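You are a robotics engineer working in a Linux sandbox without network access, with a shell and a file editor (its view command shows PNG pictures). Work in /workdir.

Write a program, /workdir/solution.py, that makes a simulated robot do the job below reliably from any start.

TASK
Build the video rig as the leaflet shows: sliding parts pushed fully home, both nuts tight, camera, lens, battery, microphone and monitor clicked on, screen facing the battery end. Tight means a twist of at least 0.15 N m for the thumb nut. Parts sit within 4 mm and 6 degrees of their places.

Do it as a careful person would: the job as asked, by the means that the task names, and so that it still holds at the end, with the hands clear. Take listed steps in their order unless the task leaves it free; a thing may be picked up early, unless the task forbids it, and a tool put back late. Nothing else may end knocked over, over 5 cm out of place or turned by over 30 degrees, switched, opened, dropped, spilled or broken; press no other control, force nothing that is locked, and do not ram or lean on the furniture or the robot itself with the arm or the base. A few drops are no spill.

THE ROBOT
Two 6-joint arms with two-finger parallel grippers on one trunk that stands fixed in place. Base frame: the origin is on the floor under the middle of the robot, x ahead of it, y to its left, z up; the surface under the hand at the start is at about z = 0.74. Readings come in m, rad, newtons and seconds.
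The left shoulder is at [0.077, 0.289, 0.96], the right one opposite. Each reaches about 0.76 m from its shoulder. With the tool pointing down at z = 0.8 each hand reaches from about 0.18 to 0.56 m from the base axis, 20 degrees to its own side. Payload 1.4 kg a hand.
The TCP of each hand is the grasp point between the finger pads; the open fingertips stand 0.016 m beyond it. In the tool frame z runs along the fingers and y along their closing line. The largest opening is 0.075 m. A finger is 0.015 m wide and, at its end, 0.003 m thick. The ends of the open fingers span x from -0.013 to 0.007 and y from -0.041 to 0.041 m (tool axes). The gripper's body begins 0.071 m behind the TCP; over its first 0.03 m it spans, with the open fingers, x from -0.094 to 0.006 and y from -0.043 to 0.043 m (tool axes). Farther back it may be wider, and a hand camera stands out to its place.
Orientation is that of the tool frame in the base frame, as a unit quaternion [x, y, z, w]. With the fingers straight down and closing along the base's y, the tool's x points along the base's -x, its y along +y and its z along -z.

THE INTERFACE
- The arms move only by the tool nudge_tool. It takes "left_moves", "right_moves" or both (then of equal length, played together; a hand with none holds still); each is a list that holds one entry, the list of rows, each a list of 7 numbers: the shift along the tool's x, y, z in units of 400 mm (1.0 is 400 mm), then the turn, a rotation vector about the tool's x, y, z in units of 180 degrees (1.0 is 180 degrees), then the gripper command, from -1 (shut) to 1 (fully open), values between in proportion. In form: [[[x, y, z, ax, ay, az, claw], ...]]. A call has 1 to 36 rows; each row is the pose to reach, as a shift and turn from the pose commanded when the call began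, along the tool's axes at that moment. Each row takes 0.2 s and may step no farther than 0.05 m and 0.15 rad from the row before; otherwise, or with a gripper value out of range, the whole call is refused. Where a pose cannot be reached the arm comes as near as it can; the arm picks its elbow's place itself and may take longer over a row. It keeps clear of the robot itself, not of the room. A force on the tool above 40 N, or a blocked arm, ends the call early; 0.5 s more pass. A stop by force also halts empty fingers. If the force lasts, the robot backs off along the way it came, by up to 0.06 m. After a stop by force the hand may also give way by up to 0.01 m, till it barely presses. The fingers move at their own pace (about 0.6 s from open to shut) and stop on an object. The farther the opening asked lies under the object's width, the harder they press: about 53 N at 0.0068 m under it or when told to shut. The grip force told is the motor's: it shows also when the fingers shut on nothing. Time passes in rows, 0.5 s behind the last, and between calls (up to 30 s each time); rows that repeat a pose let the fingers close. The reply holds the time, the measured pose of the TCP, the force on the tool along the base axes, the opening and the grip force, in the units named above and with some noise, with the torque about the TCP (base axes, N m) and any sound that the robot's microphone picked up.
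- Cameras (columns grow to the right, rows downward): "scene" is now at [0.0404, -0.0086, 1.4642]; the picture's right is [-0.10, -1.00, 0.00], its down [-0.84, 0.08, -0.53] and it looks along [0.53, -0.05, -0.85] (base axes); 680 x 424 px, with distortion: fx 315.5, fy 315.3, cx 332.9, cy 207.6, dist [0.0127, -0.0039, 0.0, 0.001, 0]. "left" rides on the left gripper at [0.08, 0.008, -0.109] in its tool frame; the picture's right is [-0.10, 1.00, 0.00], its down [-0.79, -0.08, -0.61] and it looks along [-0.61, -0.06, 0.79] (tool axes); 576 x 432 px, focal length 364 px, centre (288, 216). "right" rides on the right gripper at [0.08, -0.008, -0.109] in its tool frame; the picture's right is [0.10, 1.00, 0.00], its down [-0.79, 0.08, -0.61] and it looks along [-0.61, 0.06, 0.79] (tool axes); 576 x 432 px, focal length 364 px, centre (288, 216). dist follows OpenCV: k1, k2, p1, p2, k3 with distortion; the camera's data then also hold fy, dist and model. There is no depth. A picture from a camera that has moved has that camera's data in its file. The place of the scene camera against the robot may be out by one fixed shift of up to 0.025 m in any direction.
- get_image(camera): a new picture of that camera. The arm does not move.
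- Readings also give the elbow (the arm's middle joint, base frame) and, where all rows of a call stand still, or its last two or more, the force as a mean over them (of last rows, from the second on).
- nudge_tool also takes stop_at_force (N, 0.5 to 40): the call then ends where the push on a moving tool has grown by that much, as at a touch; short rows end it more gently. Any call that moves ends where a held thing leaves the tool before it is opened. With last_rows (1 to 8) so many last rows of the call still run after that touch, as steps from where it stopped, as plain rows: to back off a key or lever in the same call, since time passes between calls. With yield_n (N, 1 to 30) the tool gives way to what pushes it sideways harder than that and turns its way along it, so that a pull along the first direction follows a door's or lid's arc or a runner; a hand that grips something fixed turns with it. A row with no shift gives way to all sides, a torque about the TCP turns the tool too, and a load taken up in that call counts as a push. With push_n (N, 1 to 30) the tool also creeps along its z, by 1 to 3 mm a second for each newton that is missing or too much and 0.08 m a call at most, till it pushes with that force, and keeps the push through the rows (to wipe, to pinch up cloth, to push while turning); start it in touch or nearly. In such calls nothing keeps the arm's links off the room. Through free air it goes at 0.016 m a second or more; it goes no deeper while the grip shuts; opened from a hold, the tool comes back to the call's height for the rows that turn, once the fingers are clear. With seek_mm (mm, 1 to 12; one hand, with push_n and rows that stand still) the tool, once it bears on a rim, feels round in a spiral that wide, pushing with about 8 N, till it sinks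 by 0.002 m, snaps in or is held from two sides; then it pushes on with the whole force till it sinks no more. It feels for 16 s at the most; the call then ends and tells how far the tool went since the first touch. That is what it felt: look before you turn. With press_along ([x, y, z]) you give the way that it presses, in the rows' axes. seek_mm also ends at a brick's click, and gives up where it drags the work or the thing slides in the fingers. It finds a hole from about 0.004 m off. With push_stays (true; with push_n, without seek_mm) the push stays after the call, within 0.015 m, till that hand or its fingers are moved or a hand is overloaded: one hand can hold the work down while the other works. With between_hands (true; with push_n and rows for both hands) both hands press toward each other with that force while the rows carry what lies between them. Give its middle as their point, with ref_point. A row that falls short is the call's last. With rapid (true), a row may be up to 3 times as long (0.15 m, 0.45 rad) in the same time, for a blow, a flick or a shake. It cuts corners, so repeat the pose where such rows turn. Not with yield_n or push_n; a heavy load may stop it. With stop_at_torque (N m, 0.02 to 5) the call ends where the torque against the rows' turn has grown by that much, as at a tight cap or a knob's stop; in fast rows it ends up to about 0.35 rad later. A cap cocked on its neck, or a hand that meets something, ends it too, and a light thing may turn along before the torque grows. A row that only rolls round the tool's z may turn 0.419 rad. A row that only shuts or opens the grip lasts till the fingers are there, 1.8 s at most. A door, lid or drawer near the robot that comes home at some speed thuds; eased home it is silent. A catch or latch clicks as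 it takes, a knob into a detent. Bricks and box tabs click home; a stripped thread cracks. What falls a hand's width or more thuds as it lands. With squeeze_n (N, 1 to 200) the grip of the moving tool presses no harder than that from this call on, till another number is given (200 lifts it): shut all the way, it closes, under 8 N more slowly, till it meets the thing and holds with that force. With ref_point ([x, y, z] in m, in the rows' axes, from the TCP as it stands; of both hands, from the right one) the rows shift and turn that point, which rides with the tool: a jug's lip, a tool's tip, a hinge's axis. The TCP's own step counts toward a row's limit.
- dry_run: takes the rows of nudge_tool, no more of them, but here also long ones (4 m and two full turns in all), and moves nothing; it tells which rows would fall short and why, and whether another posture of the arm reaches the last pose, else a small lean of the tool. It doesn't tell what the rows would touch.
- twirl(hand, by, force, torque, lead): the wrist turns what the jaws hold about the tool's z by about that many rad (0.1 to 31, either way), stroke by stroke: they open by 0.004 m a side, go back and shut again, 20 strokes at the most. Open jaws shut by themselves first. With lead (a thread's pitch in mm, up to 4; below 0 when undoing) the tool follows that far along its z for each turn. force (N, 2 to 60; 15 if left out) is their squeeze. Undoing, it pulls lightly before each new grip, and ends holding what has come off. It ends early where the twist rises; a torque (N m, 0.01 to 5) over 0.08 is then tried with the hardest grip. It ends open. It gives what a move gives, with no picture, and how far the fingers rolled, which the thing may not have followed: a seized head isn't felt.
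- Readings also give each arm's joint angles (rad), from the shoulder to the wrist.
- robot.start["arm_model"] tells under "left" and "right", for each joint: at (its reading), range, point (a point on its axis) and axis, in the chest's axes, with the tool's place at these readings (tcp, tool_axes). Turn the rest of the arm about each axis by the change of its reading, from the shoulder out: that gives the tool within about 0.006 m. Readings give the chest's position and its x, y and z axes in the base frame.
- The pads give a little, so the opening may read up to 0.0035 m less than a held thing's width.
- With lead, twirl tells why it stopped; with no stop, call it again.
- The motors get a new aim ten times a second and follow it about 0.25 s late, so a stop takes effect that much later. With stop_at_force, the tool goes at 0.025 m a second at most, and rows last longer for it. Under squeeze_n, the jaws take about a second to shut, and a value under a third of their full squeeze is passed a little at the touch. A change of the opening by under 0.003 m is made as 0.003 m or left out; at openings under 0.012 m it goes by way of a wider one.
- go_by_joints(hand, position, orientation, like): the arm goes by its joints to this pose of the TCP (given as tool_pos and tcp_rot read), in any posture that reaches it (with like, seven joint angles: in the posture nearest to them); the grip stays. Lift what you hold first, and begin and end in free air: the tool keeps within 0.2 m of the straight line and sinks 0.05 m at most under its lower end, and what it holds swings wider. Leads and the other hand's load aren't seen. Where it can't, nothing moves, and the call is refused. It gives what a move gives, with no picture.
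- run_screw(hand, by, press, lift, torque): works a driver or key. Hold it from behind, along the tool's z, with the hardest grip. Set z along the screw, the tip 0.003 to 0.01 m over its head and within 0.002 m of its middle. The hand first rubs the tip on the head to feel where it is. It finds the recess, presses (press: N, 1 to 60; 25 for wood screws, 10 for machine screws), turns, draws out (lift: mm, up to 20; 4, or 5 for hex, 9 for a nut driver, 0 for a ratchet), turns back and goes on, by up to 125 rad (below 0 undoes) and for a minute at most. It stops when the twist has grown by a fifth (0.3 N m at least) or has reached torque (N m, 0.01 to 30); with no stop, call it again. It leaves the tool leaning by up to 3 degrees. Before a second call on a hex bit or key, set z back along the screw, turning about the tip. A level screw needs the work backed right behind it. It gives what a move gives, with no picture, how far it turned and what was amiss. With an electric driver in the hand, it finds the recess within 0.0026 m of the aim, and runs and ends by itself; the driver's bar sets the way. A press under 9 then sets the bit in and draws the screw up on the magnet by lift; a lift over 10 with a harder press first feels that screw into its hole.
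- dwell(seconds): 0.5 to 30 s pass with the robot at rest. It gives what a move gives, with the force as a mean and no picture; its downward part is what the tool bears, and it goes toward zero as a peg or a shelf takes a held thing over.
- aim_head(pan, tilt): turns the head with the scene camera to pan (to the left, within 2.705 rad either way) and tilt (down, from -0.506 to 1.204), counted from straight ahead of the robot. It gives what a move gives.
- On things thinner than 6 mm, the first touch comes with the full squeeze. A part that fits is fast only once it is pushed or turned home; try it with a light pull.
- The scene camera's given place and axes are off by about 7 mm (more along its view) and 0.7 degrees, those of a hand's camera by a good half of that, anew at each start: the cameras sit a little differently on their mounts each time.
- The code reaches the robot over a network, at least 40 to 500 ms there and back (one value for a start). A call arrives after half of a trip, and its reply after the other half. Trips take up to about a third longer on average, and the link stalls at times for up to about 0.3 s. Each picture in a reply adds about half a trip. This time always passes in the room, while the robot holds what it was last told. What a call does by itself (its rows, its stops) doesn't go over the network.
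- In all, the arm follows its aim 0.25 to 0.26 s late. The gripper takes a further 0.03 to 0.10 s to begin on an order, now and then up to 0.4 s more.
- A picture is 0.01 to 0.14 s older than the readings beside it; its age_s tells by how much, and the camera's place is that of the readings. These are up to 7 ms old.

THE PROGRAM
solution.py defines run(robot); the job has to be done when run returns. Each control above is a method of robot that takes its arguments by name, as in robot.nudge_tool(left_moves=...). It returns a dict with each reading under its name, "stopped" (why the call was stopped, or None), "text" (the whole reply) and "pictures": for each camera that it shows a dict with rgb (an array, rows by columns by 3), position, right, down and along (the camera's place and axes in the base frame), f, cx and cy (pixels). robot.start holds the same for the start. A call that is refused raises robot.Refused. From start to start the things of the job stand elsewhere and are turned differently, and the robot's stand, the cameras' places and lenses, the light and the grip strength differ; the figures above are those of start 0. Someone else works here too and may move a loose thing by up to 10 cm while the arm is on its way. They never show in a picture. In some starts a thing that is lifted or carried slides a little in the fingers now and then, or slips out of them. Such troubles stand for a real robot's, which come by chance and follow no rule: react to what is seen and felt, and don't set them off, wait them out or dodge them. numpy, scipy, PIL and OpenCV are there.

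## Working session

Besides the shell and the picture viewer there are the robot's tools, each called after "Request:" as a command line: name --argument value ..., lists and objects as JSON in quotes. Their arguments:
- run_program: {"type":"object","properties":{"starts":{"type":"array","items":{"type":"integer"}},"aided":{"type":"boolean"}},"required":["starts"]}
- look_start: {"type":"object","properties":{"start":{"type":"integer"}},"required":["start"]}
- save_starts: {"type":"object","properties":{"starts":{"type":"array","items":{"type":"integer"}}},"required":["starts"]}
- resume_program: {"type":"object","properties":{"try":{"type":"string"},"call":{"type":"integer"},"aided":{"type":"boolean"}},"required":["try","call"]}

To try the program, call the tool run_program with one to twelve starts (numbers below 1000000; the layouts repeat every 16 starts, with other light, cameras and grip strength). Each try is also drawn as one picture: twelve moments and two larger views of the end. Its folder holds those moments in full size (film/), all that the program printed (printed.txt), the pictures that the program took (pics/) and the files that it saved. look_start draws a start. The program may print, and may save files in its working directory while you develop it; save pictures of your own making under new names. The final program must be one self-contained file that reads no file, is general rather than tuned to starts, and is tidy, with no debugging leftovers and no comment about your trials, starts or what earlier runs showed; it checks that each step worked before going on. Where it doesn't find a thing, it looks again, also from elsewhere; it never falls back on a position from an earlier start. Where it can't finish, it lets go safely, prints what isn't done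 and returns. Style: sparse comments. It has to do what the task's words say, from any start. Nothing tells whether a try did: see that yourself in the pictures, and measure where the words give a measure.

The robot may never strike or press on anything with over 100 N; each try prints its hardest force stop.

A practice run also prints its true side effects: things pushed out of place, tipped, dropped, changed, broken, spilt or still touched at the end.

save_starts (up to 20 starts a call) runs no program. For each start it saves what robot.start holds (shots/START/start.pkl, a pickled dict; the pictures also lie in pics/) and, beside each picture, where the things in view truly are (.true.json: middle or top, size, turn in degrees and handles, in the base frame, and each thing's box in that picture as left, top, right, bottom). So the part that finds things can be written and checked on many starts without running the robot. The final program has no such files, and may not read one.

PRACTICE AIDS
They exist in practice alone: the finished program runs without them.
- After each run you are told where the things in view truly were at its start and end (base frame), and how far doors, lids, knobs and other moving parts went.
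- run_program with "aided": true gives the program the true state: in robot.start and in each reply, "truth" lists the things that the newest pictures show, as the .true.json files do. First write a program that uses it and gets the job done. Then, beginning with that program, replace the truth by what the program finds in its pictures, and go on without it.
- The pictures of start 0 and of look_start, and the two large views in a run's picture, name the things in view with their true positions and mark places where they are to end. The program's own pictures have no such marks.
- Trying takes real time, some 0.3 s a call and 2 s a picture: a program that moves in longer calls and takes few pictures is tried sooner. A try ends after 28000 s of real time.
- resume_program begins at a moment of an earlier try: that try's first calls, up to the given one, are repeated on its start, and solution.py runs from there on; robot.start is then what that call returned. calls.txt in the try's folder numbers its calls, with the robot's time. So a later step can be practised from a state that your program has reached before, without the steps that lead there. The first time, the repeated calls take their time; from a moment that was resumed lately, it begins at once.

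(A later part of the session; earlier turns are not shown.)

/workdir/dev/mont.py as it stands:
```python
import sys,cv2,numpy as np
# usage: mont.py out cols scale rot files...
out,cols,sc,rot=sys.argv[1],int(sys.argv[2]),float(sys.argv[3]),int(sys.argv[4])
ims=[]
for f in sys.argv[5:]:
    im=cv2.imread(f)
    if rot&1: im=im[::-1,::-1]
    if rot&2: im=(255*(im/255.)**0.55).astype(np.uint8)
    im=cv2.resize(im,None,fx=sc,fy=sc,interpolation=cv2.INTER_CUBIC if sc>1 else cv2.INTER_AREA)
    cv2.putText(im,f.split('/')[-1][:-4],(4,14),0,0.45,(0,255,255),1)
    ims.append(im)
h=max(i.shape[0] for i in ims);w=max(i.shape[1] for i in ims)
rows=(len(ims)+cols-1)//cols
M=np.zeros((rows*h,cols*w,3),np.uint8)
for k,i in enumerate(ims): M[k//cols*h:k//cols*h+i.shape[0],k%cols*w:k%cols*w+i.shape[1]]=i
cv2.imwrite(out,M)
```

```bash
cd /workdir/dev; cat grasps.py plan.py skills.py build.py; cat harness.py; cat ../solution.py
```

```text
from motion import *


class Grasp:
    """A tool pose in a part's frame. Those that put the part on the rig have its turn there."""

    def __init__(self, G, width, cost=0.0, spare=18, turn=None, entry=None):
        self.G, self.width, self.cost, self.turn = G, width / 1000, cost, turn
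        self.opening = min((width + spare) / 1000, FULL)
        # A skewed grasp begins at another pose, and the fingers swing the part into line.
        self.skewed, self.entry = entry is not None, G if entry is None else entry


def tool_at(tip, closing, approach):
    """The tool pose with the middle between its fingertips at this point, given in mm."""
    R = np.column_stack([np.cross(closing, approach), closing, approach])
    return pose(R, (np.array(tip) - R @ (-1.5, 0, 16)) / 1000)


def fan(points, closing, width, angles, reach=0, cost=0.0, spare=18, around=None, skew=0):
    """Grasps from many sides of the closing line, with the fingertips so far past each point."""
    grasps, around = [], (-Z if abs(closing[2]) < 0.99 else -X) if around is None else around
    for point, angle, sign in itertools.product(points, np.radians(angles), (1, -1)):
        approach = rexp(closing * angle) @ around
        G = tool_at(point + reach * approach, sign * closing, approach)
        for lean in np.radians(np.unique(pm(skew))):
            R = rexp(np.cross(closing, approach) * lean)
            entry = tool_at(point + reach * R @ approach, sign * R @ closing, R @ approach) if skew else None
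            grasps.append(Grasp(G, width, cost, spare, entry=entry))
    return grasps


def final(tip, closing, width, cameras, turns=(np.eye(3),), cost=0.0, spare=14, tilts=(0,)):
    """Grasps from above with the hand's camera on one of these sides, for each turn that leaves the part the same."""
    return [Grasp(pose(turn.T) @ tool_at(tip, closing * np.sign(np.cross(closing, -Z) @ camera),
                                         rexp(closing * np.radians(tilt)) @ -Z),
                  width, cost + abs(tilt) / 80, spare, pose(turn))
            for camera in cameras for turn in turns for tilt in tilts]


def rolled(points, width, rolls, angles, reach, cost, spare=14):
    """Grasps from around a cylinder that lies along x."""
    return [g for a in np.radians(rolls) for g in fan(points, rx(a) @ Y, width, angles, reach, cost, spare, rx(a) @ -Z)]


ROUND, STEEP, TILTS = np.arange(0, 360, 15), np.arange(-45, 46, 7.5), (0, -12, 12, -24, 24)
BOTH, TWELVE = (np.eye(3), rz(PI)), [rz(k * PI / 6) for k in range(12)]
GRASPS = {
    'rod': final((25, 0, -5.5), Y, 15, [-X], BOTH) + fan([(0, 0, -5)], Y, 15, STEEP, spare=14)
    + rolled([(-76, 0, 0), (76, 0, 0)], 15, (-30, -15, 0, 15, 30), (0,), 8, 1.5),
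    'lens': final((-46, 0, -11), Y, 48.4, [-X]) + final((-32, 0, -11), Y, 48.4, [X], cost=0.2)
    + final((-46, 0, -6), Y, 48.4, [-X], [rx(a) for a in (-0.45, -0.25, 0.25, 0.45)], 0.6)
    + fan([(-35, 0, 0)], Y, 48.4, ROUND, 11) + rolled([(-35, 0, 0)], 48.4, (-21, -14, 14, 21), (0,), 6, 0.6, 11),
    'focus': final((0, 0, -8), X, 24.8, [Y, -Y], tilts=TILTS[:3])
    + fan([(0, -8, -8), (0, 18, -8)], X, 24.8, STEEP, cost=0.1)
    + fan([(0, 0, 3), (0, 22, 3)], X, 24.8, STEEP[::2], 3, 2.0, 24, skew=14),
    'matte': final((-4, 0, 81), X, 40, [Y, -Y], tilts=TILTS)
    + fan([(-4, 0, 66), (-4, -22, 72), (-4, 22, 72)], X, 40, STEEP)
    + fan([(-4, 0, 88)], X, 40, STEEP[::2], 16, 2.0, 35, skew=14)
    + fan([(-4, 0, 90)], X, 40, STEEP[::2], 16, 3.0, 35, skew=28),
    'filter': final((0, 0, 83), X, 7.2, [Y, -Y], BOTH, tilts=(*TILTS, -36, 36)) + fan([(0, 0, 83)], X, 7.2, STEEP),
    'plate': final((0, 0, 2), Y, 44, [X, -X], tilts=TILTS)
    + fan([(0, 0, 2.5), (-20, 0, 2.5), (20, 0, 2.5)], Y, 44, STEEP, cost=0.1)
    + fan([(68, 0, 10.5)], X, 12, STEEP, cost=1.5) + fan([(-68, 0, 10.5)], X, 20, STEEP, cost=1.5),
    'battery': final((0, 0, 30), Y, 56, [X, -X], BOTH, tilts=TILTS) + final((0, 0, 35), X, 32, [Y, -Y], BOTH, 0.4)
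    + fan([(0, 0, 30), (0, 0, 40)], Y, 56, ROUND, 12) + fan([(0, 0, 30)], X, 32, ROUND, 8)
    + fan([(0, 0, 30)], Z, 60, ROUND, 10, 0.2),
    'camera': final((0, 0, 35), Y, 58, [X, -X], spare=17) + fan([(0, 0, 38)], Y, 58, ROUND, 6)
    + fan([(0, 0, 35)], Z, 70, ROUND, 2, 1.0) + fan([(0, -6, 72.5), (0, 6, 72.5)], X, 55.7, STEEP * 1.5, cost=0.8),
    'mic': final((0, 0, 2), Y, 30, [X, -X], tilts=TILTS) + fan([(0, 0, 7)], X, 30, ROUND, 8, 0.2)
    + rolled([(26, 0, 36.3)], 19.8, ROUND, (-30, 0, 30), 5, 0.33)
    + rolled([(26, 0, 36.3)], 19.8, ROUND, (-30, 0, 30), 9, 0.2)
    + rolled([(-42, 0, 36.3)], 28.8, ROUND, (-34, 0, 34), 9, 1.5),
    'monitor': final((0, 0, 42), X, 16, [Y, -Y], tilts=TILTS) + fan([(0, 0, 41)], X, 16, ROUND, 2)
    + fan([(-6, 0, 5), (8, 0, 2)], Y, 30, ROUND, cost=0.3)
    + fan([(-3, -16, 41), (-3, 16, 41), (-3, -25, 41), (-3, 25, 41)], Z, 54, STEEP * 1.5, cost=0.3, spare=16),
    'nut': [g for R in TWELVE for g in final((0, 0, 5), R @ Y, 22, [R @ X], TWELVE)]
    + [g for R in TWELVE[:6] for g in fan([(0, 0, 10)], R @ Y, 22, STEEP[::2], 6)],
}


@functools.cache
def usable(name, side):
    """The grasps in which the hand can come in and shut without touching the part elsewhere."""
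    own = [(MODELS[name], np.eye(4))]

    def fits(g):
        shut, wide = (hand_shape(side, round(1000 * w)) for w in (g.width + 0.003, g.opening))
        poses = [(g.entry @ shift(z=-back), wide) for back in (0, 0.012, 0.03)] + [(g.G, shut)]
        return all(body_distance(placed(M, balls), own) > 0.0004 for M, balls in poses)

    return [g for g in GRASPS[name] if fits(g)]


class Step:
    """A part's place on the rig, the way it goes there, how far, its leading point and what takes it. In mm."""

    def __init__(self, name, place, way, depth, lead, host, force, held=None):
        self.name, self.place, self.way, self.depth = name, shift(*np.array(place) / 1000), way, depth / 1000
        self.lead, self.host, self.force, self.held = np.array(lead) / 1000, host, force, (held or depth) / 1000
        self.solids, self.clicks, self.mouth = at(SHAPES[name], *place), force > 20, apply(self.at(0), self.lead)

    def at(self, depth):
        return shift(*self.way * (depth - self.depth)) @ self.place


STEPS = [Step('rod', (-112.5, 30, 31.1), X, 65, (100, 0, 0), 'base', 11, 42),
         Step('rod', (-112.5, -30, 31.1), X, 65, (100, 0, 0), 'base', 11, 42),
         Step('focus', (-89.9, 0, 31.1), X, 135, (12.4, 0, 0), 'rod', 12, 115),
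         Step('camera', (-32.5, 0, 46), -Z, 7.5, (0, 0, 0), 'base', 32),
         Step('lens', (-77.5, 0, 86), X, 10, (10, 0, 0), 'camera', 32),
         Step('matte', (-166.5, 0, 31.1), X, 62, (16, 0, 0), 'rod', 12),
         Step('battery', (43, 0, 46), -Z, 12, (0, 0, 0), 'base', 32),
         Step('filter', (-157.9, 0, 47.6), -Z, 79.5, (0, 0, 0), 'matte', 8),
         Step('plate', (-32.5, 0, 116), -Z, 17.5, (0, 0, 0), 'camera', 10),
         Step('nut', (-57.5, 0, 124.7), -Z, 8.8, (0, 0, 0), 'camera', 4),
         Step('nut', (-7.5, 0, 124.7), -Z, 8.8, (0, 0, 0), 'camera', 4),
         Step('mic', (-100.5, 0, 124.7), -Z, 8.8, (0, 0, 0), 'plate', 32),
         Step('monitor', (35.5, 0, 124.7), -Z, 8.8, (0, 0, 0), 'plate', 32)]


@functools.cache
def rig_model(done, only=None, without=None):
    """The rig after so many steps as one model, or some of its parts."""
    parts = [('base', SHAPES['base'])] + [(s.name, s.solids) for s in STEPS[:done]]
    solids = [s for name, solids in parts if name != without and only in (name, None) for s in solids]
    return Model(solids) if solids else None
import collections
from scipy.spatial import cKDTree
from grasps import *

# The stances in which parts are put down, where not only upright.
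STEADY = {'camera': [0, 1, 2, 3, 4], 'monitor': [0, 1, 2, 3], 'battery': [0, 1, 2, 3, 4], 'mic': [0, 1, 2]}
LIFT = 0.035
Leg = collections.namedtuple('Leg', 'cost thing arm grasp place', defaults=[None] * 3)


def outline(bodies):
    """Points that cover the bodies as seen from above."""
    points = np.vstack([apply(M, model.skin)[:, :2] for model, M in bodies] + [np.full((1, 2), 9)])
    return np.unique(np.round(points / 0.006), axis=0) * 0.006


def built(B, steps=STEPS):
    return [(MODELS['base'], B)] + [(MODELS[s.name], B @ s.place) for s in steps]


def lanes(B, steps=STEPS):
    """The rig with the room that its sliding parts need."""
    return built(B) + [(MODELS[s.name], B @ s.at(depth)) for s in steps if s.way is X
                       for depth in np.arange(-0.015, s.depth, 0.02)]


def strain(arm, poses):
    """A cost for tool poses that grows toward the end of the arm's reach."""
    room = arm.solve(poses)[1]
    return np.where(room > 0.03, 6 * np.maximum(0.15 - room, 0), np.inf)


def fitting_cost(arm, B, step, grasps):
    """What it costs to put the part on with each grasp, for one or many poses of the base."""
    cost = np.full(B.shape[:-2] + (len(grasps),), np.inf)
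    for k, g in enumerate(grasps):
        if g.turn is not None:
            poses = [shift(z=0.008) @ step.at(-0.015), step.place]
            cost[..., k] = strain(arm, B[..., None, :, :] @ (np.array(poses) @ g.turn @ g.G)).max(-1)
    return cost


class Planner(Mover):
    """Chooses grasps, and places where a part is put down to be gripped anew."""

    def placements(self, thing, keep_out):
        """Poses in which the part could be put down, with what they cost."""
        if thing.name in ('rod', 'filter'):
            rest = self.all(thing.name + ' rest')[0]
            slots = [rest.M @ shift(*np.array(place) / 1000) for _, place in CRADLED[rest.name]]
            return [(M @ pose(R), 0.5) for M in slots for R in BOTH
                    if body_distance(skin_balls(thing.model, M), self.bodies(thing, rest)) > 0.005]
        taken = cKDTree(np.vstack([outline(self.bodies(thing)), keep_out]))
        grid = np.stack(np.meshgrid(np.arange(0.22, 0.56, 0.015), np.arange(-0.56, 0.6, 0.015)), -1).reshape(-1, 2)
        free = np.minimum(taken.query(grid)[0], self.margin(grid) - 0.01)
        reach = np.hypot(grid[:, 0] - 0.06, np.abs(grid[:, 1]) - 0.3)
        shared = np.hypot(grid[:, 0] - 0.06, np.abs(grid[:, 1]) + 0.3) < 0.48
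        worth = np.minimum(free - thing.model.radius, 0.05) - 0.5 * np.maximum(np.abs(reach - 0.34) - 0.09, 0)
        worth, spots = np.where(free > 0.035, worth + 0.02 * shared, -1), []
        while len(spots) < 14 and worth.max() > -0.1:
            spots.append(grid[worth.argmax()])
            worth[np.linalg.norm(grid - spots[-1], axis=1) < 0.06] = -1
        found = []
        for k, yaw in itertools.product(STEADY.get(thing.name, [0]), np.arange(16) * PI / 8):
            S = STANCES[thing.name][k]
            shape = thin(outline([(thing.model, pose(rz(yaw)) @ S)])[:-1], 60)
            points = np.reshape(spots, (-1, 1, 2)) + shape
            room = np.minimum(taken.query(points)[0], self.margin(points)).min(1, initial=1)
            found += [(on_table(*p, yaw) @ S, 8 * max(0.05 - r, 0)) for p, r in zip(spots, room) if r > 0.018]
        return found

    def in_the_way(self, arm, thing, T, opening):
        """The things that keep the open hand from this pose, or None if the arm does not get there at all."""
        poses = np.array([T, T @ shift(z=-0.02), T @ shift(z=-0.045), shift(z=LIFT) @ T])
        qs, room = arm.solve(poses)
        if room.min() < 0 or min(self.clearance(arm, q, [], opening, table=False) for q in qs) < 0.002:
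            return None
        balls = np.vstack([placed(P, hand_shape(arm.side, round(1000 * opening))) for P in poses])
        return [t for t in self.things if t is not thing and t.carrier and body_distance(balls, [(t.model, t.M)]) < (
            -0.0005 if t.name == thing.name + ' rest' else 0.004)]

    def plan(self, thing, step, keep_out, waiting=()):
        """The first leg of a part's cheapest way onto the rig. If other things wait for it, it is only put aside."""
        B = self.site
        options = [(arm, g) for arm in self.arms for g in usable(thing.name, arm.side)]
        places, putting = (np.array(a) for a in zip((thing.M, np.inf), *self.placements(thing, keep_out)))
        gripping, fitting = [], []
        for arm in self.arms:
            grasps = usable(thing.name, arm.side)
            T, cost = places[:, None] @ np.array([g.G for g in grasps]), np.array([g.cost for g in grasps])
            T[0] = thing.M @ np.array([g.entry for g in grasps])
            low = np.zeros(T.shape[:2])
            for k, g in enumerate(grasps):
                balls = hand_shape(arm.side, round(1000 * g.opening))
                rows, index = np.unique(T[:, k, 2].round(5), axis=0, return_inverse=True)
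                low[:, k] = ((rows[:, :3] @ balls[:, :3].T - balls[:, 3] * 1.4).min(1) + rows[:, 3])[index]
            ok = (low > TABLE + 0.0012) & (T[..., 2, 2] < -0.2)
            c = np.full(ok.shape, np.inf)
            c[ok] = np.maximum(strain(arm, T[ok]), strain(arm, shift(z=LIFT) @ T[ok])) + 0.8 * (1 + T[ok][:, 2, 2])
            gripping.append(c + cost / 2)
            fitting.append(fitting_cost(arm, B, step, grasps) + cost / 2)
        gripping, fitting = np.hstack(gripping), np.hstack(fitting)
        gripping[0] += [1.5 * thing.failed.count((arm.side, g.G.tobytes())) for arm, g in options]
        square = np.array([np.inf if g.skewed else 0 for _, g in options])
        rig, checked = built(B, STEPS[:STEPS.index(step)]), {}
        while True:
            to_go, legs = fitting, []
            for _ in range(4):
                onward = gripping + square + to_go
                through = gripping + (1 + putting + onward.min(1))[:, None]
                legs.append((through.min(0), through.argmin(0), onward.argmin(1)))
                to_go = np.minimum(fitting, legs[-1][0])
            total = gripping[0] + (legs[-1][0] if waiting else to_go)
            k = total.argmin()
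            if not np.isfinite(total[k]):
                return Leg(np.inf, thing)
            path = [(0, k)]
            for cost, place, pick in legs[::-1]:
                if cost[k] < fitting[k] or waiting and len(path) == 1:
                    path += [(place[k], k), (place[k], pick[place[k]])]
                    k = path[-1][1]
            for p, k in [leg for leg in path + [(-1, k)] if leg not in checked]:
                arm, g = options[k]
                checked[p, k] = []
                if p < 0:
                    q = arm.solve(B @ step.at(step.held) @ g.turn @ g.G)[0]
                    if self.clearance(arm, q, rig, g.width + 0.006) < 0.0005:
                        fitting[k] = np.inf
                        break
                    continue
                checked[p, k] = found = self.in_the_way(arm, thing, places[p] @ (g.G if p else g.entry), g.opening)
                if found != []:
                    loose = found and p == 0 and all(t.portable and t not in waiting for t in found)
                    gripping[p, k] += 4 * len(found) if loose else np.inf
                    break
            else:
                self.path = [(p, *options[k], places[p]) for p, k in path]
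                (arm, g), found = options[path[0][1]], checked[path[0]]
                if not found:
                    return Leg(total.min(), thing, arm, g, places[path[1][0]] if len(path) > 1 else None)
                hand = placed(thing.M @ g.entry, hand_shape(arm.side, round(1000 * g.opening)))[:, :2]
                leg = self.put_aside(found[0], np.vstack([keep_out, hand]), (*waiting, thing))
                if leg.arm:
                    return leg._replace(cost=total.min())
                gripping[path[0]] = np.inf

    def put_aside(self, thing, keep_out, waiting):
        return self.plan(thing, next(s for s in STEPS if s.name == thing.name), keep_out, waiting)
from plan import *

WEIGHT = collections.defaultdict(float, rod=1.0, camera=4.0, lens=2.0, battery=2.0)


class Handler(Planner):
    """Picks things up and puts them down."""

    def away(self, arm, T, way, load=None):
        """A tool pose moved along the way until the hand and its load are clear of everything."""
        bodies, best = self.bodies(arm.held), shift(*0.03 * way) @ T
        for distance in (0.035, 0.045, 0.06, 0.075, 0.09, 0.11):
            q, room = arm.solve(shift(*distance * way) @ T)
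            if room < 0:
                break
            best = shift(*distance * way) @ T
            if min(self.clearance(arm, q, bodies, opening, load) for opening in (None, 0.004)) > 0.011:
                break
        return best

    def inspect(self, arm, thing):
        """Where a lying thing is as this hand sees it."""
        match = self.match(arm.view(), thing, 0.005, 0.08)
        dbg('  see', thing.name, f'{match.quality:.2f} {match.shown:.2f}', twist_between(thing.M, match.place) * 1000, [round(preference(match.view, thing.model, match.M, turned(thing.model, match.M, R), self.bodies(thing, view=match.view)), 3) for R in TWINS.get(thing.name, [])])
        if match.quality < 0.3 or match.shown < 0.2:
            raise Missing(thing)
        if gap(match.place, thing.M)[0] > 0.008:
            self.lay(thing, match.place)
        thing.carrier.add(match)
        adjust(self.arms, self.spots)
        return match.place

    def check_hold(self, arm, view):
        """Measures how the held thing sits in the fingers. Only a much better fit counts as a slip."""
        thing, A, others = arm.held, adjoint(inv(arm.seat)), self.bodies(arm.held, view=view)
        tight, *loose = (Match(view, thing.model, inv(arm.mount) @ arm.seat,
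                               A @ np.diag(np.array([slide, 0.6, slide, 8, turn, 8]) / 1000) ** 2 @ A.T, others)
                         for slide, turn in ((1, 12), (3, 70), (7, 250)))
        best = max(loose, key=lambda m: m.score * m.colours)
        dbg('  hold', thing.name, *(f'{m.score:.2f}/{m.colours:.2f}' for m in (tight, *loose)), tight.n, twist_between(inv(arm.seat), inv(arm.mount @ tight.M)) * 1000)
        thing.offset = arm.mount @ tight.M
        if best.score * best.colours > tight.score * tight.colours + 0.1:
            dbg('  SLIP', twist_between(inv(arm.seat), inv(arm.mount @ best.M)) * 1000)
            thing.offset = arm.seat = arm.mount @ best.M

    def pick(self, arm, thing, grasp):
        arm.opening, T = grasp.opening, thing.M @ grasp.entry
        back = inv(T) @ self.away(arm, T, -T[:3, 2])
        self.travel(arm, T @ back, True)
        for _ in range(3):
            T = self.inspect(arm, thing) @ grasp.entry
            distance, angle = gap(arm.tool, T @ back)
            arm.slide(T @ back, shake=distance > 0.006 or angle > 0.06)
            if distance < 0.006 and angle < 0.06:
                break
        arm.settle(T)
        off = (inv(T) @ arm.tool)[:3, 3]
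        arm.grip(0)
        dbg('  grip', thing.name, round(arm.width * 1000, 1), grasp.width * 1000, off * 1000)
        if not -0.005 < arm.width - grasp.width < 0.003:
            arm.grip(grasp.opening)
            arm.slide(T @ back)
            raise Trouble(f'the grip on the {thing.name} failed')
        arm.held, arm.seat = thing, inv(grasp.G @ shift(off[0], 0, off[2]))
        thing.ride(arm, arm.seat)
        arm.load = WEIGHT[thing.name], apply(thing.offset, thing.model.centre)
        up = self.away(arm, T, Z, skin_balls(thing.model, thing.offset))
        arm.slide(up, 0.01, True)
        J = jacobian(arm.side, arm.q, thing.centre)[2]; dbg('  weight', round(WEIGHT[thing.name] + J[1:3] @ (STIFFNESS * (arm.solve(up)[0] - arm.q))[1:3] / (J[1:3] @ J[1:3]), 1))
        arm.glance = arm.view()
        self.check_hold(arm, arm.glance)

    def let_go(self, arm, opening):
        arm.load = None
        arm.lean(arm.tool, 0 * Z, 0 * Z, 3)
        arm.held = None
        arm.grip(opening)

    def put_down(self, arm, M, grasp):
        thing = arm.held
        self.travel(arm, self.away(arm, M @ inv(thing.offset), Z, skin_balls(thing.model, thing.offset)), True)
        self.check_hold(arm, arm.view())
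        T = M @ inv(thing.offset)
        arm.slide(shift(z=(arm.goal - T)[2, 3]) @ T)
        arm.slide(shift(z=0.003) @ T, 0.01, True)
        arm.lean(T, -(3 + WEIGHT[thing.name]) * Z, apply(thing.offset, thing.model.centre), 4, 0.5)
        dbg('  down', twist_between(M, thing.M) * 1000)
        self.lay(thing, thing.M)
        self.let_go(arm, grasp.opening)
        arm.slide(self.away(arm, arm.tool, -T[:3, 2]), 0.01)
        self.inspect(arm, thing)
from skills import *

PECKS = [(0, 0), (0, 0), (1, 0), (-1, 0), (0, 1), (0, -1), (1, 1), (-1, -1), (1, -1), (-1, 1)]


class Fitter(Handler):
    """Puts a held part on the rig."""

    @property
    def base(self):
        return self.all('base')[0]

    def loose(self, view):
        return self.bodies(*(t for t in self.things if self.base in (t, t.carrier)), view=view)

    def vantage(self, arm, step, T):
        """A tool pose near T from which the rig shows well past the hand and its load."""
        model, thing = rig_model(STEPS.index(step)), arm.held
        held, A = [(thing.model, inv(arm.mount) @ thing.offset)], adjoint(shift(*-step.mouth))
        load, found = skin_balls(thing.model, thing.offset), []
        for move in itertools.product((-0.12, -0.06, 0, 0.06, 0.12), (-0.1, -0.05, 0, 0.05, 0.1), (0.01, 0.05)):
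            q, room = arm.solve(shift(*move) @ T)
            if room > 0.02 and self.clearance(arm, q, self.bodies(thing), load=load) > 0.012:
                M = inv(arm.at(q) @ arm.mount) @ self.base.M
                e = Edges(arm.glance, model, M, held, 2, 300)
                if e.n >= 8:
                    J = e.offsets(M)[1] / np.sqrt(1 + 0.4 * np.bincount(e.group)[e.group, None])
                    cov = A @ np.linalg.inv(J.T @ J + np.linalg.inv(spread(0.003, 0.02))) @ A.T
                    found.append((np.diag(cov) @ [1, 1, 1, 0.01, 0.01, 0.01] + 5e-5 * np.dot(move, move), move))
        dbg('  vantage', [(round(np.sqrt(c) * 1000, 2), m) for c, m in sorted(found)[:2]], [round(np.sqrt(c) * 1000, 2) for c, m in found if m[:2] == (0, 0)])
        return shift(*min(found, default=(0, 0.01 * Z))[1]) @ T

    def see_rig(self, view, step):
        """The rig's pose in this view."""
        model, M = rig_model(STEPS.index(step)), inv(view.pose) @ self.base.M
        match = Match(view, model, M, doubt(view, model, M, 0.004, 0.03), self.loose(view))
        dbg('  rig', f'{match.score:.2f} {match.colours:.2f}', match.n, twist_between(M, match.M) * 1000); shot(view, [(model, match.M)] + self.loose(view))
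        if match.score < 0.25 or match.colours < 0.5:
            raise Missing(self.base)
        return match.place

    def see_host(self, view, step, B):
        """The rig's pose as the part that takes the new one shows it, given that it is close to B."""
        host, rest = rig_model(STEPS.index(step), step.host), rig_model(STEPS.index(step), None, step.host)
        M, A = inv(view.pose) @ B, adjoint(shift(*step.mouth))
        others = [(rest, M)] * bool(rest) + self.loose(view)
        fit = Fit(view, host, M, A @ spread(0.001, 0.004) @ A.T, others)
        dbg('  host', f'{fit.score:.2f}', fit.n, twist_between(M @ shift(*step.mouth), fit.M @ shift(*step.mouth)) * 1000); shot(view, [(host, fit.M)] + others)
        return view.pose @ fit.M

    def offset(self, thing, step, B):
        """Where the part's leading point is, counted from the mouth of its seat in the rig's axes."""
        return apply(inv(B) @ thing.M, step.lead) - step.mouth

    def line_up(self, arm, step, B, aside):
        thing, anchor = arm.held, B
        for k in range(4):
            arm.settle(B @ shift(*aside) @ step.at(-0.004) @ inv(thing.offset), 0.0005, 3, apply(thing.offset, step.lead))
            view = arm.view()
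            self.check_hold(arm, view)
            B = self.see_host(view, step, anchor)
            off = self.offset(thing, step, B) - aside
            dbg('  line', off * 1000, rlog((inv(B) @ thing.M)[:3, :3]) * 1000)
            if np.linalg.norm(np.cross(off, step.way)) < 0.0007 and gap(B, thing.M)[1] < 0.02:
                break
        return B

    def push(self, arm, thing, step, B, depth, force, aside=np.zeros(3), rows=4, wiggle=0.5):
        """Aims the part at a depth with a force on top, and tells how deep it is then."""
        arm.lean(B @ shift(*aside) @ step.at(depth) @ inv(thing.offset), force * B[:3, :3] @ step.way,
                 apply(thing.offset, step.lead), rows, wiggle)
        off = self.offset(thing, step, B)
        dbg('  push', round(depth * 1000, 1), force, off * 1000, rlog((inv(B) @ thing.M)[:3, :3]) * 1000, arm.force)
        return off @ step.way - 0.0002 * force

    def enter(self, arm, step, B):
        """Finds the mouth of the seat, with small steps aside where the part meets the rim."""
        thing = arm.held
        for peck in PECKS:
            aside = 0.0015 * (peck[0] * Y + peck[1] * np.cross(step.way, Y))
            B = self.line_up(arm, step, B, aside)
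            for force in (1.5, 4):
                if self.push(arm, thing, step, B, 0.004, force, aside, 6) > 0.003:
                    return B
            self.push(arm, thing, step, B, -0.005, 0, aside, 4, 0)
        raise Trouble(f'the {step.name} does not go on')

    def drive(self, arm, thing, step, B, depth):
        """Slides the part on to this depth, harder where it lags."""
        reached, force = self.offset(thing, step, B) @ step.way, 2
        while reached < depth - 0.002 and force <= step.force:
            aim = min(reached + 0.02, depth)
            before, reached = reached, self.push(arm, thing, step, B, aim, force, rows=int((aim - reached) / 0.003) + 2)
            force += 2 * (reached < max(aim - 0.008, before + 0.003))
        return reached > depth - 0.004

    def bring(self, arm, step, grasp):
        thing = arm.held
        thing.offset, arm.seat = thing.offset @ inv(grasp.turn), arm.seat @ inv(grasp.turn)
        self.travel(arm, self.vantage(arm, step, self.base.M @ step.at(-0.012) @ inv(thing.offset)), True)
        view = arm.view()
        self.check_hold(arm, view)
        B = self.see_host(view, step, self.see_rig(view, step))
        self.travel(arm, B @ step.at(-0.012) @ inv(thing.offset))
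        return B
import sys,os,pickle,time,glob,traceback; sys.path.insert(0,'/workdir/dev')
import numpy as np
np.set_printoptions(precision=1,suppress=True,linewidth=170)
class Proxy:
    def __init__(s,robot,n=0): s.r,s.start,s.n,s.truth,s.log=robot,robot.start,n,[],[]
    def __getattr__(s,k):
        f=getattr(s.r,k)
        def g(**kw):
            r=f(**kw); s.n+=1
            if r.get('truth'): s.truth=r['truth']
            return r
        return g
def save(w,tag):
    r=w.robot; keep=[(a.robot,a.blocks,a.reply) for a in w.arms]; w.robot=None
    for a in w.arms: a.robot,a.blocks,a.reply=None,{},None
    import copyreg,vision
    names={id(m):k for k,m in vision.MODELS.items()}
    class P(pickle.Pickler):
        def persistent_id(s,o): return names.get(id(o)) if isinstance(o,vision.Model) else None
    P(open(f'ck_{tag}.pkl','wb')).dump((w.__dict__,r.n)); print(f'[ck {tag} call {r.n}]')
    w.robot=r
    for a,k in zip(w.arms,keep): a.robot,a.blocks,a.reply=k
def load(cls,robot,path):
    import vision
    class U(pickle.Unpickler):
        def persistent_load(s,k): return vision.MODELS[k]
    d,n=U(open(glob.glob(path)[0],'rb')).load(); w=cls.__new__(cls); w.__dict__=d; w.robot=robot and Proxy(robot,n)
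    for a in w.arms: a.robot=w.robot
    return w
def overlays():
    import kin,data,cv2
    n=[0]
    def f(view,bodies):
        bodies=[b for b in bodies if np.linalg.norm(b[1][:3,3])<0.4]
        cv2.imwrite(f'ov{n[0]:03d}.jpg',data.draw(view,bodies)[::-1,::-1]); print(f'    [ov{n[0]}]'); n[0]+=1
    kin.SHOTS.append(f)
import sys; sys.path.insert(0,'/workdir/dev')
from harness import *
from build import *
def run(robot):
    w=load(Fitter,robot,'/workdir/runs/023_start4/ck_survey.pkl'); overlays()
    keep=outline(lanes(w.site)); step=STEPS[0]
    leg=min((w.plan(t,step,keep) for t in w.all(step.name) if t.lying),key=lambda l:l.cost)
    arm,thing=leg.arm,leg.thing
    w.pick(arm,thing,leg.grasp)
    B0=w.bring(arm,step,leg.grasp)
    B=w.line_up(arm,step,B0,np.zeros(3)); w.B=B; save(w,'lined')
    for force in (1.5,4):
        if w.push(arm,thing,step,B,0.004,force,rows=6)>0.003: break
    w.push(arm,thing,step,B,0.006,0,rows=6)
    view=arm.view(); w.check_hold(arm,view); B2=w.see_host(view,step,B0); print('seen',w.offset(thing,step,B2)*1000)
    print([(t['name'],t['centre'],t['yaw'],t['tilt']) for t in w.robot.truth if t['name'] in('support rod','rig base')])
```

```bash
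cd /workdir; ls runs runs/024_start4 runs/024_start4/pics; cat runs/024_start4/printed.txt | tail -40; cat dev/data.py dev/detect.py
```

```text
runs:
002_start1
003_start1
004_start1
005_start1
006_start1
006_start12
007_start5
008_start5
009_start5
010_start5
011_start5
012_start4
013_start16
013_start17
013_start18
013_start19
013_start20
013_start21
013_start22
013_start23
014_start4
015_start4
016_start4
017_start4
018_start4
019_start4
020_start4
021_start4
022_start4
023_start4
024_start4

runs/024_start4:
calls.txt
ck_lined.pkl
film
film.png
ov000.jpg
ov001.jpg
ov002.jpg
ov003.jpg
ov004.jpg
pics
printed.txt
solution.py

runs/024_start4/pics:
049_right.json
049_right.png
053_left.json
053_left.png
056_left.json
056_left.png
065_left.json
065_left.png
068_left.json
068_left.png
075_left.json
075_left.png
082_left.json
082_left.png
085_left.json
085_left.png
  see rod 0.61 0.57 [ 3.9  5.1 -0.6  3.5 -3.6  0.5] []
  see rod 0.62 0.57 [ 0.9  0.1 -1.   0.3 -0.3 -1.9] []
  grip rod 13.7 15.0 [ 1.1  0.  -1. ]
  weight 2.9
  hold rod 0.92/0.98 0.95/0.95 0.95/0.98 109 [ 0.1  0.4  0.6 -0.9 -0.5 -1.9]
  vantage [(np.float64(1.13), (0.06, -0.1, 0.01)), (np.float64(1.22), (0.06, -0.05, 0.05))] [np.float64(3.82), np.float64(2.98)]
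  hold rod 0.79/0.95 0.79/0.95 0.80/0.98 109 [ 0.   0.5  0.5 -1.   1.8 -2.1]
  rig 0.71 0.98 558 [ 1.3 -5.3  1.4 -7.2 -7.4  0.7]
    [ov0]
  host 0.71 558 [ 0.  -0.  -0.  -0.1 -0.1 -0. ]
    [ov1]
  hold rod 0.76/0.91 0.76/0.91 0.71/0.89 110 [ 0.2  0.4  0.3 -0.7  4.8 -2.6]
  host 0.61 51 [ 0.3  0.3  1.  -0.9  0.6  0.1]
    [ov2]
  line [-4.2 -1.1 -1.7] [-3.  -4.6  0.2]
  hold rod 0.75/0.91 0.74/0.91 0.74/0.88 110 [ 0.2  0.4  0.3 -0.8  4.8 -3.2]
  host 0.59 56 [ 0.   0.   1.3 -2.4  0.5 -0.1]
    [ov3]
  line [-3.5  0.2 -0.5] [ 3.5  1.1 -1.1]
[ck lined call 63]
  push 4.0 1.5 [ 5.6 -0.6  2.5] [-1.  -6.5 -0.6] [-2.1  1.7  0.5]
  push 6.0 0 [ 4.6 -0.9  1.5] [-0.9  5.4  0.1] [-3.5  3.3  0.5]
  hold rod 0.74/0.89 0.75/0.91 0.76/0.91 100 [ 0.   0.4  0.1 -0.7  1.6 -3.3]
  host 0.70 66 [ 0.9 -0.5  0.9 -0.8 -0.   1.2]
    [ov4]
seen [ 3.6 -0.3  1.5]
[('rig base', [0.379, 0.08, 0.769], -85.0, 0), ('support rod', [0.392, 0.259, 0.777], -162.0, 90), ('support rod', [0.283, 0.413, 0.759], 155.0, 90)]
import sys; sys.path.insert(0,'/workdir/dev')
import pickle
from hand import *
from explore import truths,CAM
NAMES={'rig base':'base','support rod':'rod','focus unit':'focus','matte box':'matte','filter frame':'filter','top plate':'plate','box camera':'camera','camera lens':'lens','rig battery':'battery','thumb nut':'nut','camera microphone':'mic','camera monitor':'monitor','rod rest':'rod rest','lens rest':'lens rest','filter rest':'filter rest'}
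def campose(p): return pose(Rot.from_matrix(np.array([p['right'],p['down'],p['along']]).T).as_matrix(),p['position'])
def true_pose(t):
    n=NAMES[t['name']]; y=np.radians(t['yaw']); k=np.radians(t['tilt']); R=rz(y)
    if t['tilt']>45:
        if n in('camera','mic'): R=R@rx(k)
        if n=='rod': R=rz(y-PI/2)
        if n=='lens': R=rz(y+PI/2)
        if n=='battery': R=R@ry(k)
        if n=='monitor': R=R@ry(k)@rz(PI)
    return n,pose(R,np.array(t['centre'])-R@MODELS[n].centre)
import functools
@functools.cache
def mount(s,side):
    d=pickle.load(open(f'/workdir/shots/{s}/start.pkl','rb'))
    return find_mount(side,[(View(d['pictures'][side]),0.075)],CAM[side])
@functools.cache
def open_block(s,side):
    d=pickle.load(open(f'/workdir/shots/{s}/start.pkl','rb'))
    return hand_depth(d['pictures'][side],side,0.075,mount(s,side))
def draw(view,bodies,sc=2,crop=None,gamma=0.55,others=True):
    im=cv2.resize((255*(view.rgb[...,::-1]/255)**gamma).astype(np.uint8),None,fx=sc,fy=sc,interpolation=cv2.INTER_CUBIC)
    pts=[]
    for k,(m,M) in enumerate(bodies):
        e=Edges(view,m,M,[b for j,b in enumerate(bodies) if j!=k] if others else [],5)
        if e.n<8: continue
        w=e.match(M,0.8)[3]
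        for uv,ww in zip(e.uv,w):
            x,y=np.rint((uv+0.5)*sc-0.5).astype(int); im[y:y+2,x:x+2]=(0,255,0) if ww>0.4 else (255,0,255)
        if crop==k: pts=e.uv
    if crop is not None and len(pts):
        lo,hi=pts.min(0),pts.max(0); c=(lo+hi)/2*sc; h=(hi-lo).max()*sc*0.55+8
        im=cv2.getRectSubPix(im,(int(2*h),int(2*h)),tuple(map(float,c)))
    return im[::-1,::-1].copy()
def sheet(ims,out,cols=4,size=400):
    ims=[cv2.resize(i,(size,int(size*ims[0].shape[0]/ims[0].shape[1])),interpolation=cv2.INTER_AREA) for i in ims]
    while len(ims)%cols: ims.append(ims[0]*0)
    cv2.imwrite(out,np.vstack([np.hstack(ims[i:i+cols]) for i in range(0,len(ims),cols)]))
def views(name,starts=(1,12)):
    for s in starts:
        log=pickle.load(open(f'/workdir/runs/006_start{s}/log.pkl','rb'))
        th=[true_pose(t) for t in truths(s) if t['name'] in NAMES]
        for i,l in enumerate(log):
            if name is None or NAMES[l['name']]==name:
                yield s,i,l,View(l['pic'],open_block(s,l['side'])),inv(campose(l['pic'])@inv(CAM[l['side']])@mount(s,l['side'])),th
from space import *


def stance(name, R=np.eye(3)):
    """The pose of a part that lies turned by R, with its middle over the origin and the table at z = 0."""
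    model = MODELS[name]
    return pose(R, -np.r_[(R @ model.centre)[:2], (model.skin @ R[2]).min()])


def on_table(x, y, yaw):
    return pose(rz(yaw), (x, y, TABLE))


QUARTER = PI / 2
# The ways in which each thing can lie: the usual ones, and those after a fall.
USUAL = {name: [np.eye(3)] for name in SHAPES}
USUAL.update(camera=[np.eye(3), rx(QUARTER), rx(-QUARTER)], battery=[np.eye(3), ry(QUARTER)],
             mic=[np.eye(3), rx(1.6), rx(-1.6)], monitor=[np.eye(3), ry(-1.69)], filter=[ry(QUARTER)])
FALLEN = {'focus': [ry(1.3), ry(-1.3)], 'matte': [ry(QUARTER), ry(-QUARTER)], 'lens': [ry(-QUARTER)],
          'camera': [ry(QUARTER), ry(-QUARTER)], 'battery': [ry(-QUARTER), rx(QUARTER), rx(-QUARTER), rx(PI)],
          'monitor': [rx(QUARTER), rx(-QUARTER), ry(1.69)], 'nut': [rx(PI), ry(QUARTER)]}
STANCES = {name: [stance(name, R) for R in USUAL[name] + FALLEN.get(name, [])] for name in SHAPES}
for (name, place), *_ in CRADLED.values():
    STANCES[name].append(shift(-MODELS[name].centre[0], 0, place[2] / 1000))
ANCHOR = {'focus': 'red', 'nut': 'red', 'battery': 'orange', 'plate': 'light', 'mic': 'yellow', 'rod': 'light',
          'monitor': 'dark', 'filter': 'blue', 'full filter rest': 'blue', 'full rod rest': 'wood',
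          'rod rest': 'wood', 'lens rest': 'wood', 'filter rest': 'wood'}
CELLS, SHIFTS, YAWS = 28, 9, 24


def billboard(n, cell):
    u = (np.arange(n) - (n - 1) / 2) * cell
    return np.stack([*np.meshgrid(u, u), np.ones((n, n))], -1)


def facing(direction):
    right = unit(np.cross(direction, Z) + 1e-9 * Y)
    return np.column_stack([right, np.cross(unit(direction), right), unit(direction)])


def rim(mask):
    return (cv2.dilate(mask.astype(np.uint8), np.ones((5, 5), np.uint8)[1:-1, 1:-1]) > 0) & ~mask


@functools.cache
def templates(name, k, elevation):
    """For each yaw, the weights with which the classes of a patch of pixels speak for the part."""
    model, S, distance = MODELS[name], STANCES[name][k], 0.45
    R = facing(np.array([np.cos(elevation), 0, -np.sin(elevation)]))
    eye = inv(pose(R, apply(S, model.centre) - distance * R[:, 2]))
    rays = billboard(CELLS, 2.3 * model.radius / CELLS / distance).reshape(-1, 3)
    out = []
    for yaw in np.arange(YAWS) * 2 * PI / YAWS:
        _, body, _, _, paint = cast_rays(rays, [(model, eye @ pose(rz(yaw)) @ S)])
        mask = body >= 0
        ring = rim(mask.reshape(CELLS, CELLS)).ravel()
        out.append(AGREES[paint] * (0.6 * mask / mask.sum() + 0.4 * ring / ring.sum())[:, None])
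    return np.array(out, np.float32).reshape(YAWS, -1)


def on_level(view, rays, z):
    """Where rays, given in the base frame, meet this height."""
    eye = view.pose[:3, 3]
    return eye + rays * ((z - eye[2]) / np.minimum(rays[..., 2:], -1e-3))


def seeds(view, name):
    """Places where the picture has much of the thing's colour."""
    small = view.classes[1::3, 1::3]
    table = np.argwhere(cv2.erode((small == 0).astype(np.uint8), np.ones((3, 3), np.uint8)))[:, ::-1]
    if len(table) < 50:
        return []
    hull = cv2.fillConvexPoly(np.zeros(small.shape, np.uint8), cv2.convexHull(table.astype(np.int32)), 1)
    mask = (small == CLASSES.index(ANCHOR.get(name, 'dark'))) & (cv2.dilate(hull, np.ones((7, 7), np.uint8)) > 0)
    if name == 'monitor':
        mask |= small == CLASSES.index('screen')
    sigma = 0.4 * MODELS[name].radius * view.f / 3 / (1.15 * (view.pose[2, 3] - TABLE))
    density = cv2.GaussianBlur(mask.astype(np.float32), (0, 0), sigma)
    v, u = np.nonzero((density >= cv2.dilate(density, np.ones((5, 5), np.uint8))) & (density > 0.05))
    order = np.argsort(-density[v, u])
    places = on_level(view, view.rays(np.column_stack([u, v])[order] * 3.0 + 1) @ view.pose[:3, :3].T, TABLE + 0.02)
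    return [p for p in places if 0.1 < p[0] < 0.82 and abs(p[1]) < 0.8 and
            np.linalg.norm(p - view.pose[:3, 3]) < 0.68][:8]


def rough_poses(view, name, stances):
    """The best template matches of a thing in a view: score, stance and place on the table."""
    model, found = MODELS[name], []
    for seed in seeds(view, name):
        d = seed - view.pose[:3, 3]
        R = facing(d)
        rays = billboard(CELLS + 2 * SHIFTS, 2.3 * model.radius / CELLS / np.linalg.norm(d)) @ R.T
        patch = view.class_at(view.project(rays @ view.pose[:3, :3]))
        onehot = np.eye(len(CLASSES), dtype=np.float32)[patch]
        windows = np.lib.stride_tricks.sliding_window_view(onehot, (CELLS, CELLS, len(CLASSES)))
        windows = windows.reshape((2 * SHIFTS + 1) ** 2, -1)
        for k in stances:
            score = windows @ templates(name, k, round(np.arcsin(-R[2, 2]) * 5) / 5).T
            best = score.max(0) - 1e-4 * np.arange(YAWS)
            for j in np.flatnonzero((best >= np.roll(best, 1)) & (best > np.roll(best, -1)) & (best > 0.68)):
                row, col = np.array(divmod(score[:, j].argmax(), 2 * SHIFTS + 1)) + CELLS // 2
                ray = rays[row - 1:row + 1, col - 1:col + 1].mean((0, 1))
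                p = on_level(view, ray, TABLE + apply(STANCES[name][k], model.centre)[2])
                found.append((best[j], k, on_table(p[0], p[1], np.arctan2(d[1], d[0]) + j * 2 * PI / YAWS)))
    found.sort(key=lambda f: -f[0])
    return [f for f in found[:8 if name == 'nut' else 4] if f[0] > found[0][0] - 0.15]


def patch_of(view, model, M, n=44):
    c = apply(M, model.centre)
    R = facing(c[[2, 0, 1]])[[1, 2, 0]]
    rays = billboard(n, 2.5 * model.radius / n / max(np.linalg.norm(c), 1.3 * model.radius)).reshape(-1, 3) @ R.T
    rays[:, 2] = np.maximum(rays[:, 2], 1e-3)
    return view.project(rays)


def agreement(view, model, M, others=()):
    """How much of a part shows at pose M, how well its colours agree, and how much of its rim is as expected."""
    uv = patch_of(view, model, M)
    depth, body, _, _, paint, _ = view.cast(uv, [(model, M), *others])
    whole = np.isfinite(cast_rays(view.rays(uv), [(model, M)])[0])
    seen = view.class_at(uv)
    good, shown = AGREES[paint, seen], seen < len(CLASSES) - 1
    inside, ring = shown & (body == 0), shown & rim(whole.reshape(44, 44)).ravel()
    return inside.sum() / max(whole.sum(), 1), good[inside].sum() / max(inside.sum(), 1), \
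        good[ring].sum() / max(ring.sum(), 1)


def preference(view, model, A, B, others=()):
    """How much better the colours agree with pose B than with A, where the two differ in paint."""
    uv = patch_of(view, model, A, 70)
    uv = uv[view.inside(uv)]
    if not len(uv):
        return 0.0
    a, b = (view.cast(uv, [(model, M), *others]) for M in (A, B))
    i = np.flatnonzero((a[1] == 0) & (b[1] == 0) & (a[4] != b[4]) & (view.block_depth(uv) > a[0]))
    if not len(i):
        return 0.0
    seen = np.log(view.sample(view.soft, uv[i]) + 8)
    off = [np.minimum(np.abs(seen - np.log(r[5][i] + 8)).mean(1), 0.8) for r in (a, b)]
    return np.sum(off[0] - off[1]) / np.sum(a[1] == 0)
```

```bash
cd /workdir; export OMP_NUM_THREADS=1 OPENBLAS_NUM_THREADS=1; python dev/mont.py tmp/m.png 2 1.2 1 runs/024_start4/pics/053_left.png runs/024_start4/pics/056_left.png runs/024_start4/pics/075_left.png runs/024_start4/pics/085_left.png; cat runs/024_start4/pics/053_left.json; cat runs/024_start4/calls.txt | tail -32 | cut -c1-150
```

```text
{"position": [0.2018, 0.3866, 0.9069], "right": [-0.8614, 0.5075, 0.0209], "down": [0.3941, 0.6421, 0.6576], "along": [0.3204, 0.5747, -0.7531], "f": 364.1, "cx": 288.0, "cy": 216.0, "age_s": 0.064}35 73.0 s nudge_tool
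36 73.2 s get_image
37 75.3 s nudge_tool
38 75.4 s get_image
39 79.9 s nudge_tool
40 84.2 s nudge_tool
41 84.3 s get_image
42 87.0 s nudge_tool
43 87.1 s get_image
44 88.2 s nudge_tool
45 91.0 s nudge_tool
46 93.3 s nudge_tool
47 95.6 s nudge_tool
48 96.6 s nudge_tool
49 99.7 s nudge_tool
50 99.8 s get_image
51 107.9 s nudge_tool
52 108.1 s get_image
53 111.0 s nudge_tool
54 113.4 s nudge_tool
55 115.7 s nudge_tool
56 117.9 s nudge_tool
57 120.2 s nudge_tool
58 120.3 s get_image
59 123.0 s nudge_tool
60 125.3 s nudge_tool
61 127.6 s nudge_tool
62 129.8 s nudge_tool
63 130.0 s get_image
64 132.5 s nudge_tool
65 134.7 s nudge_tool
66 134.9 s get_image
```

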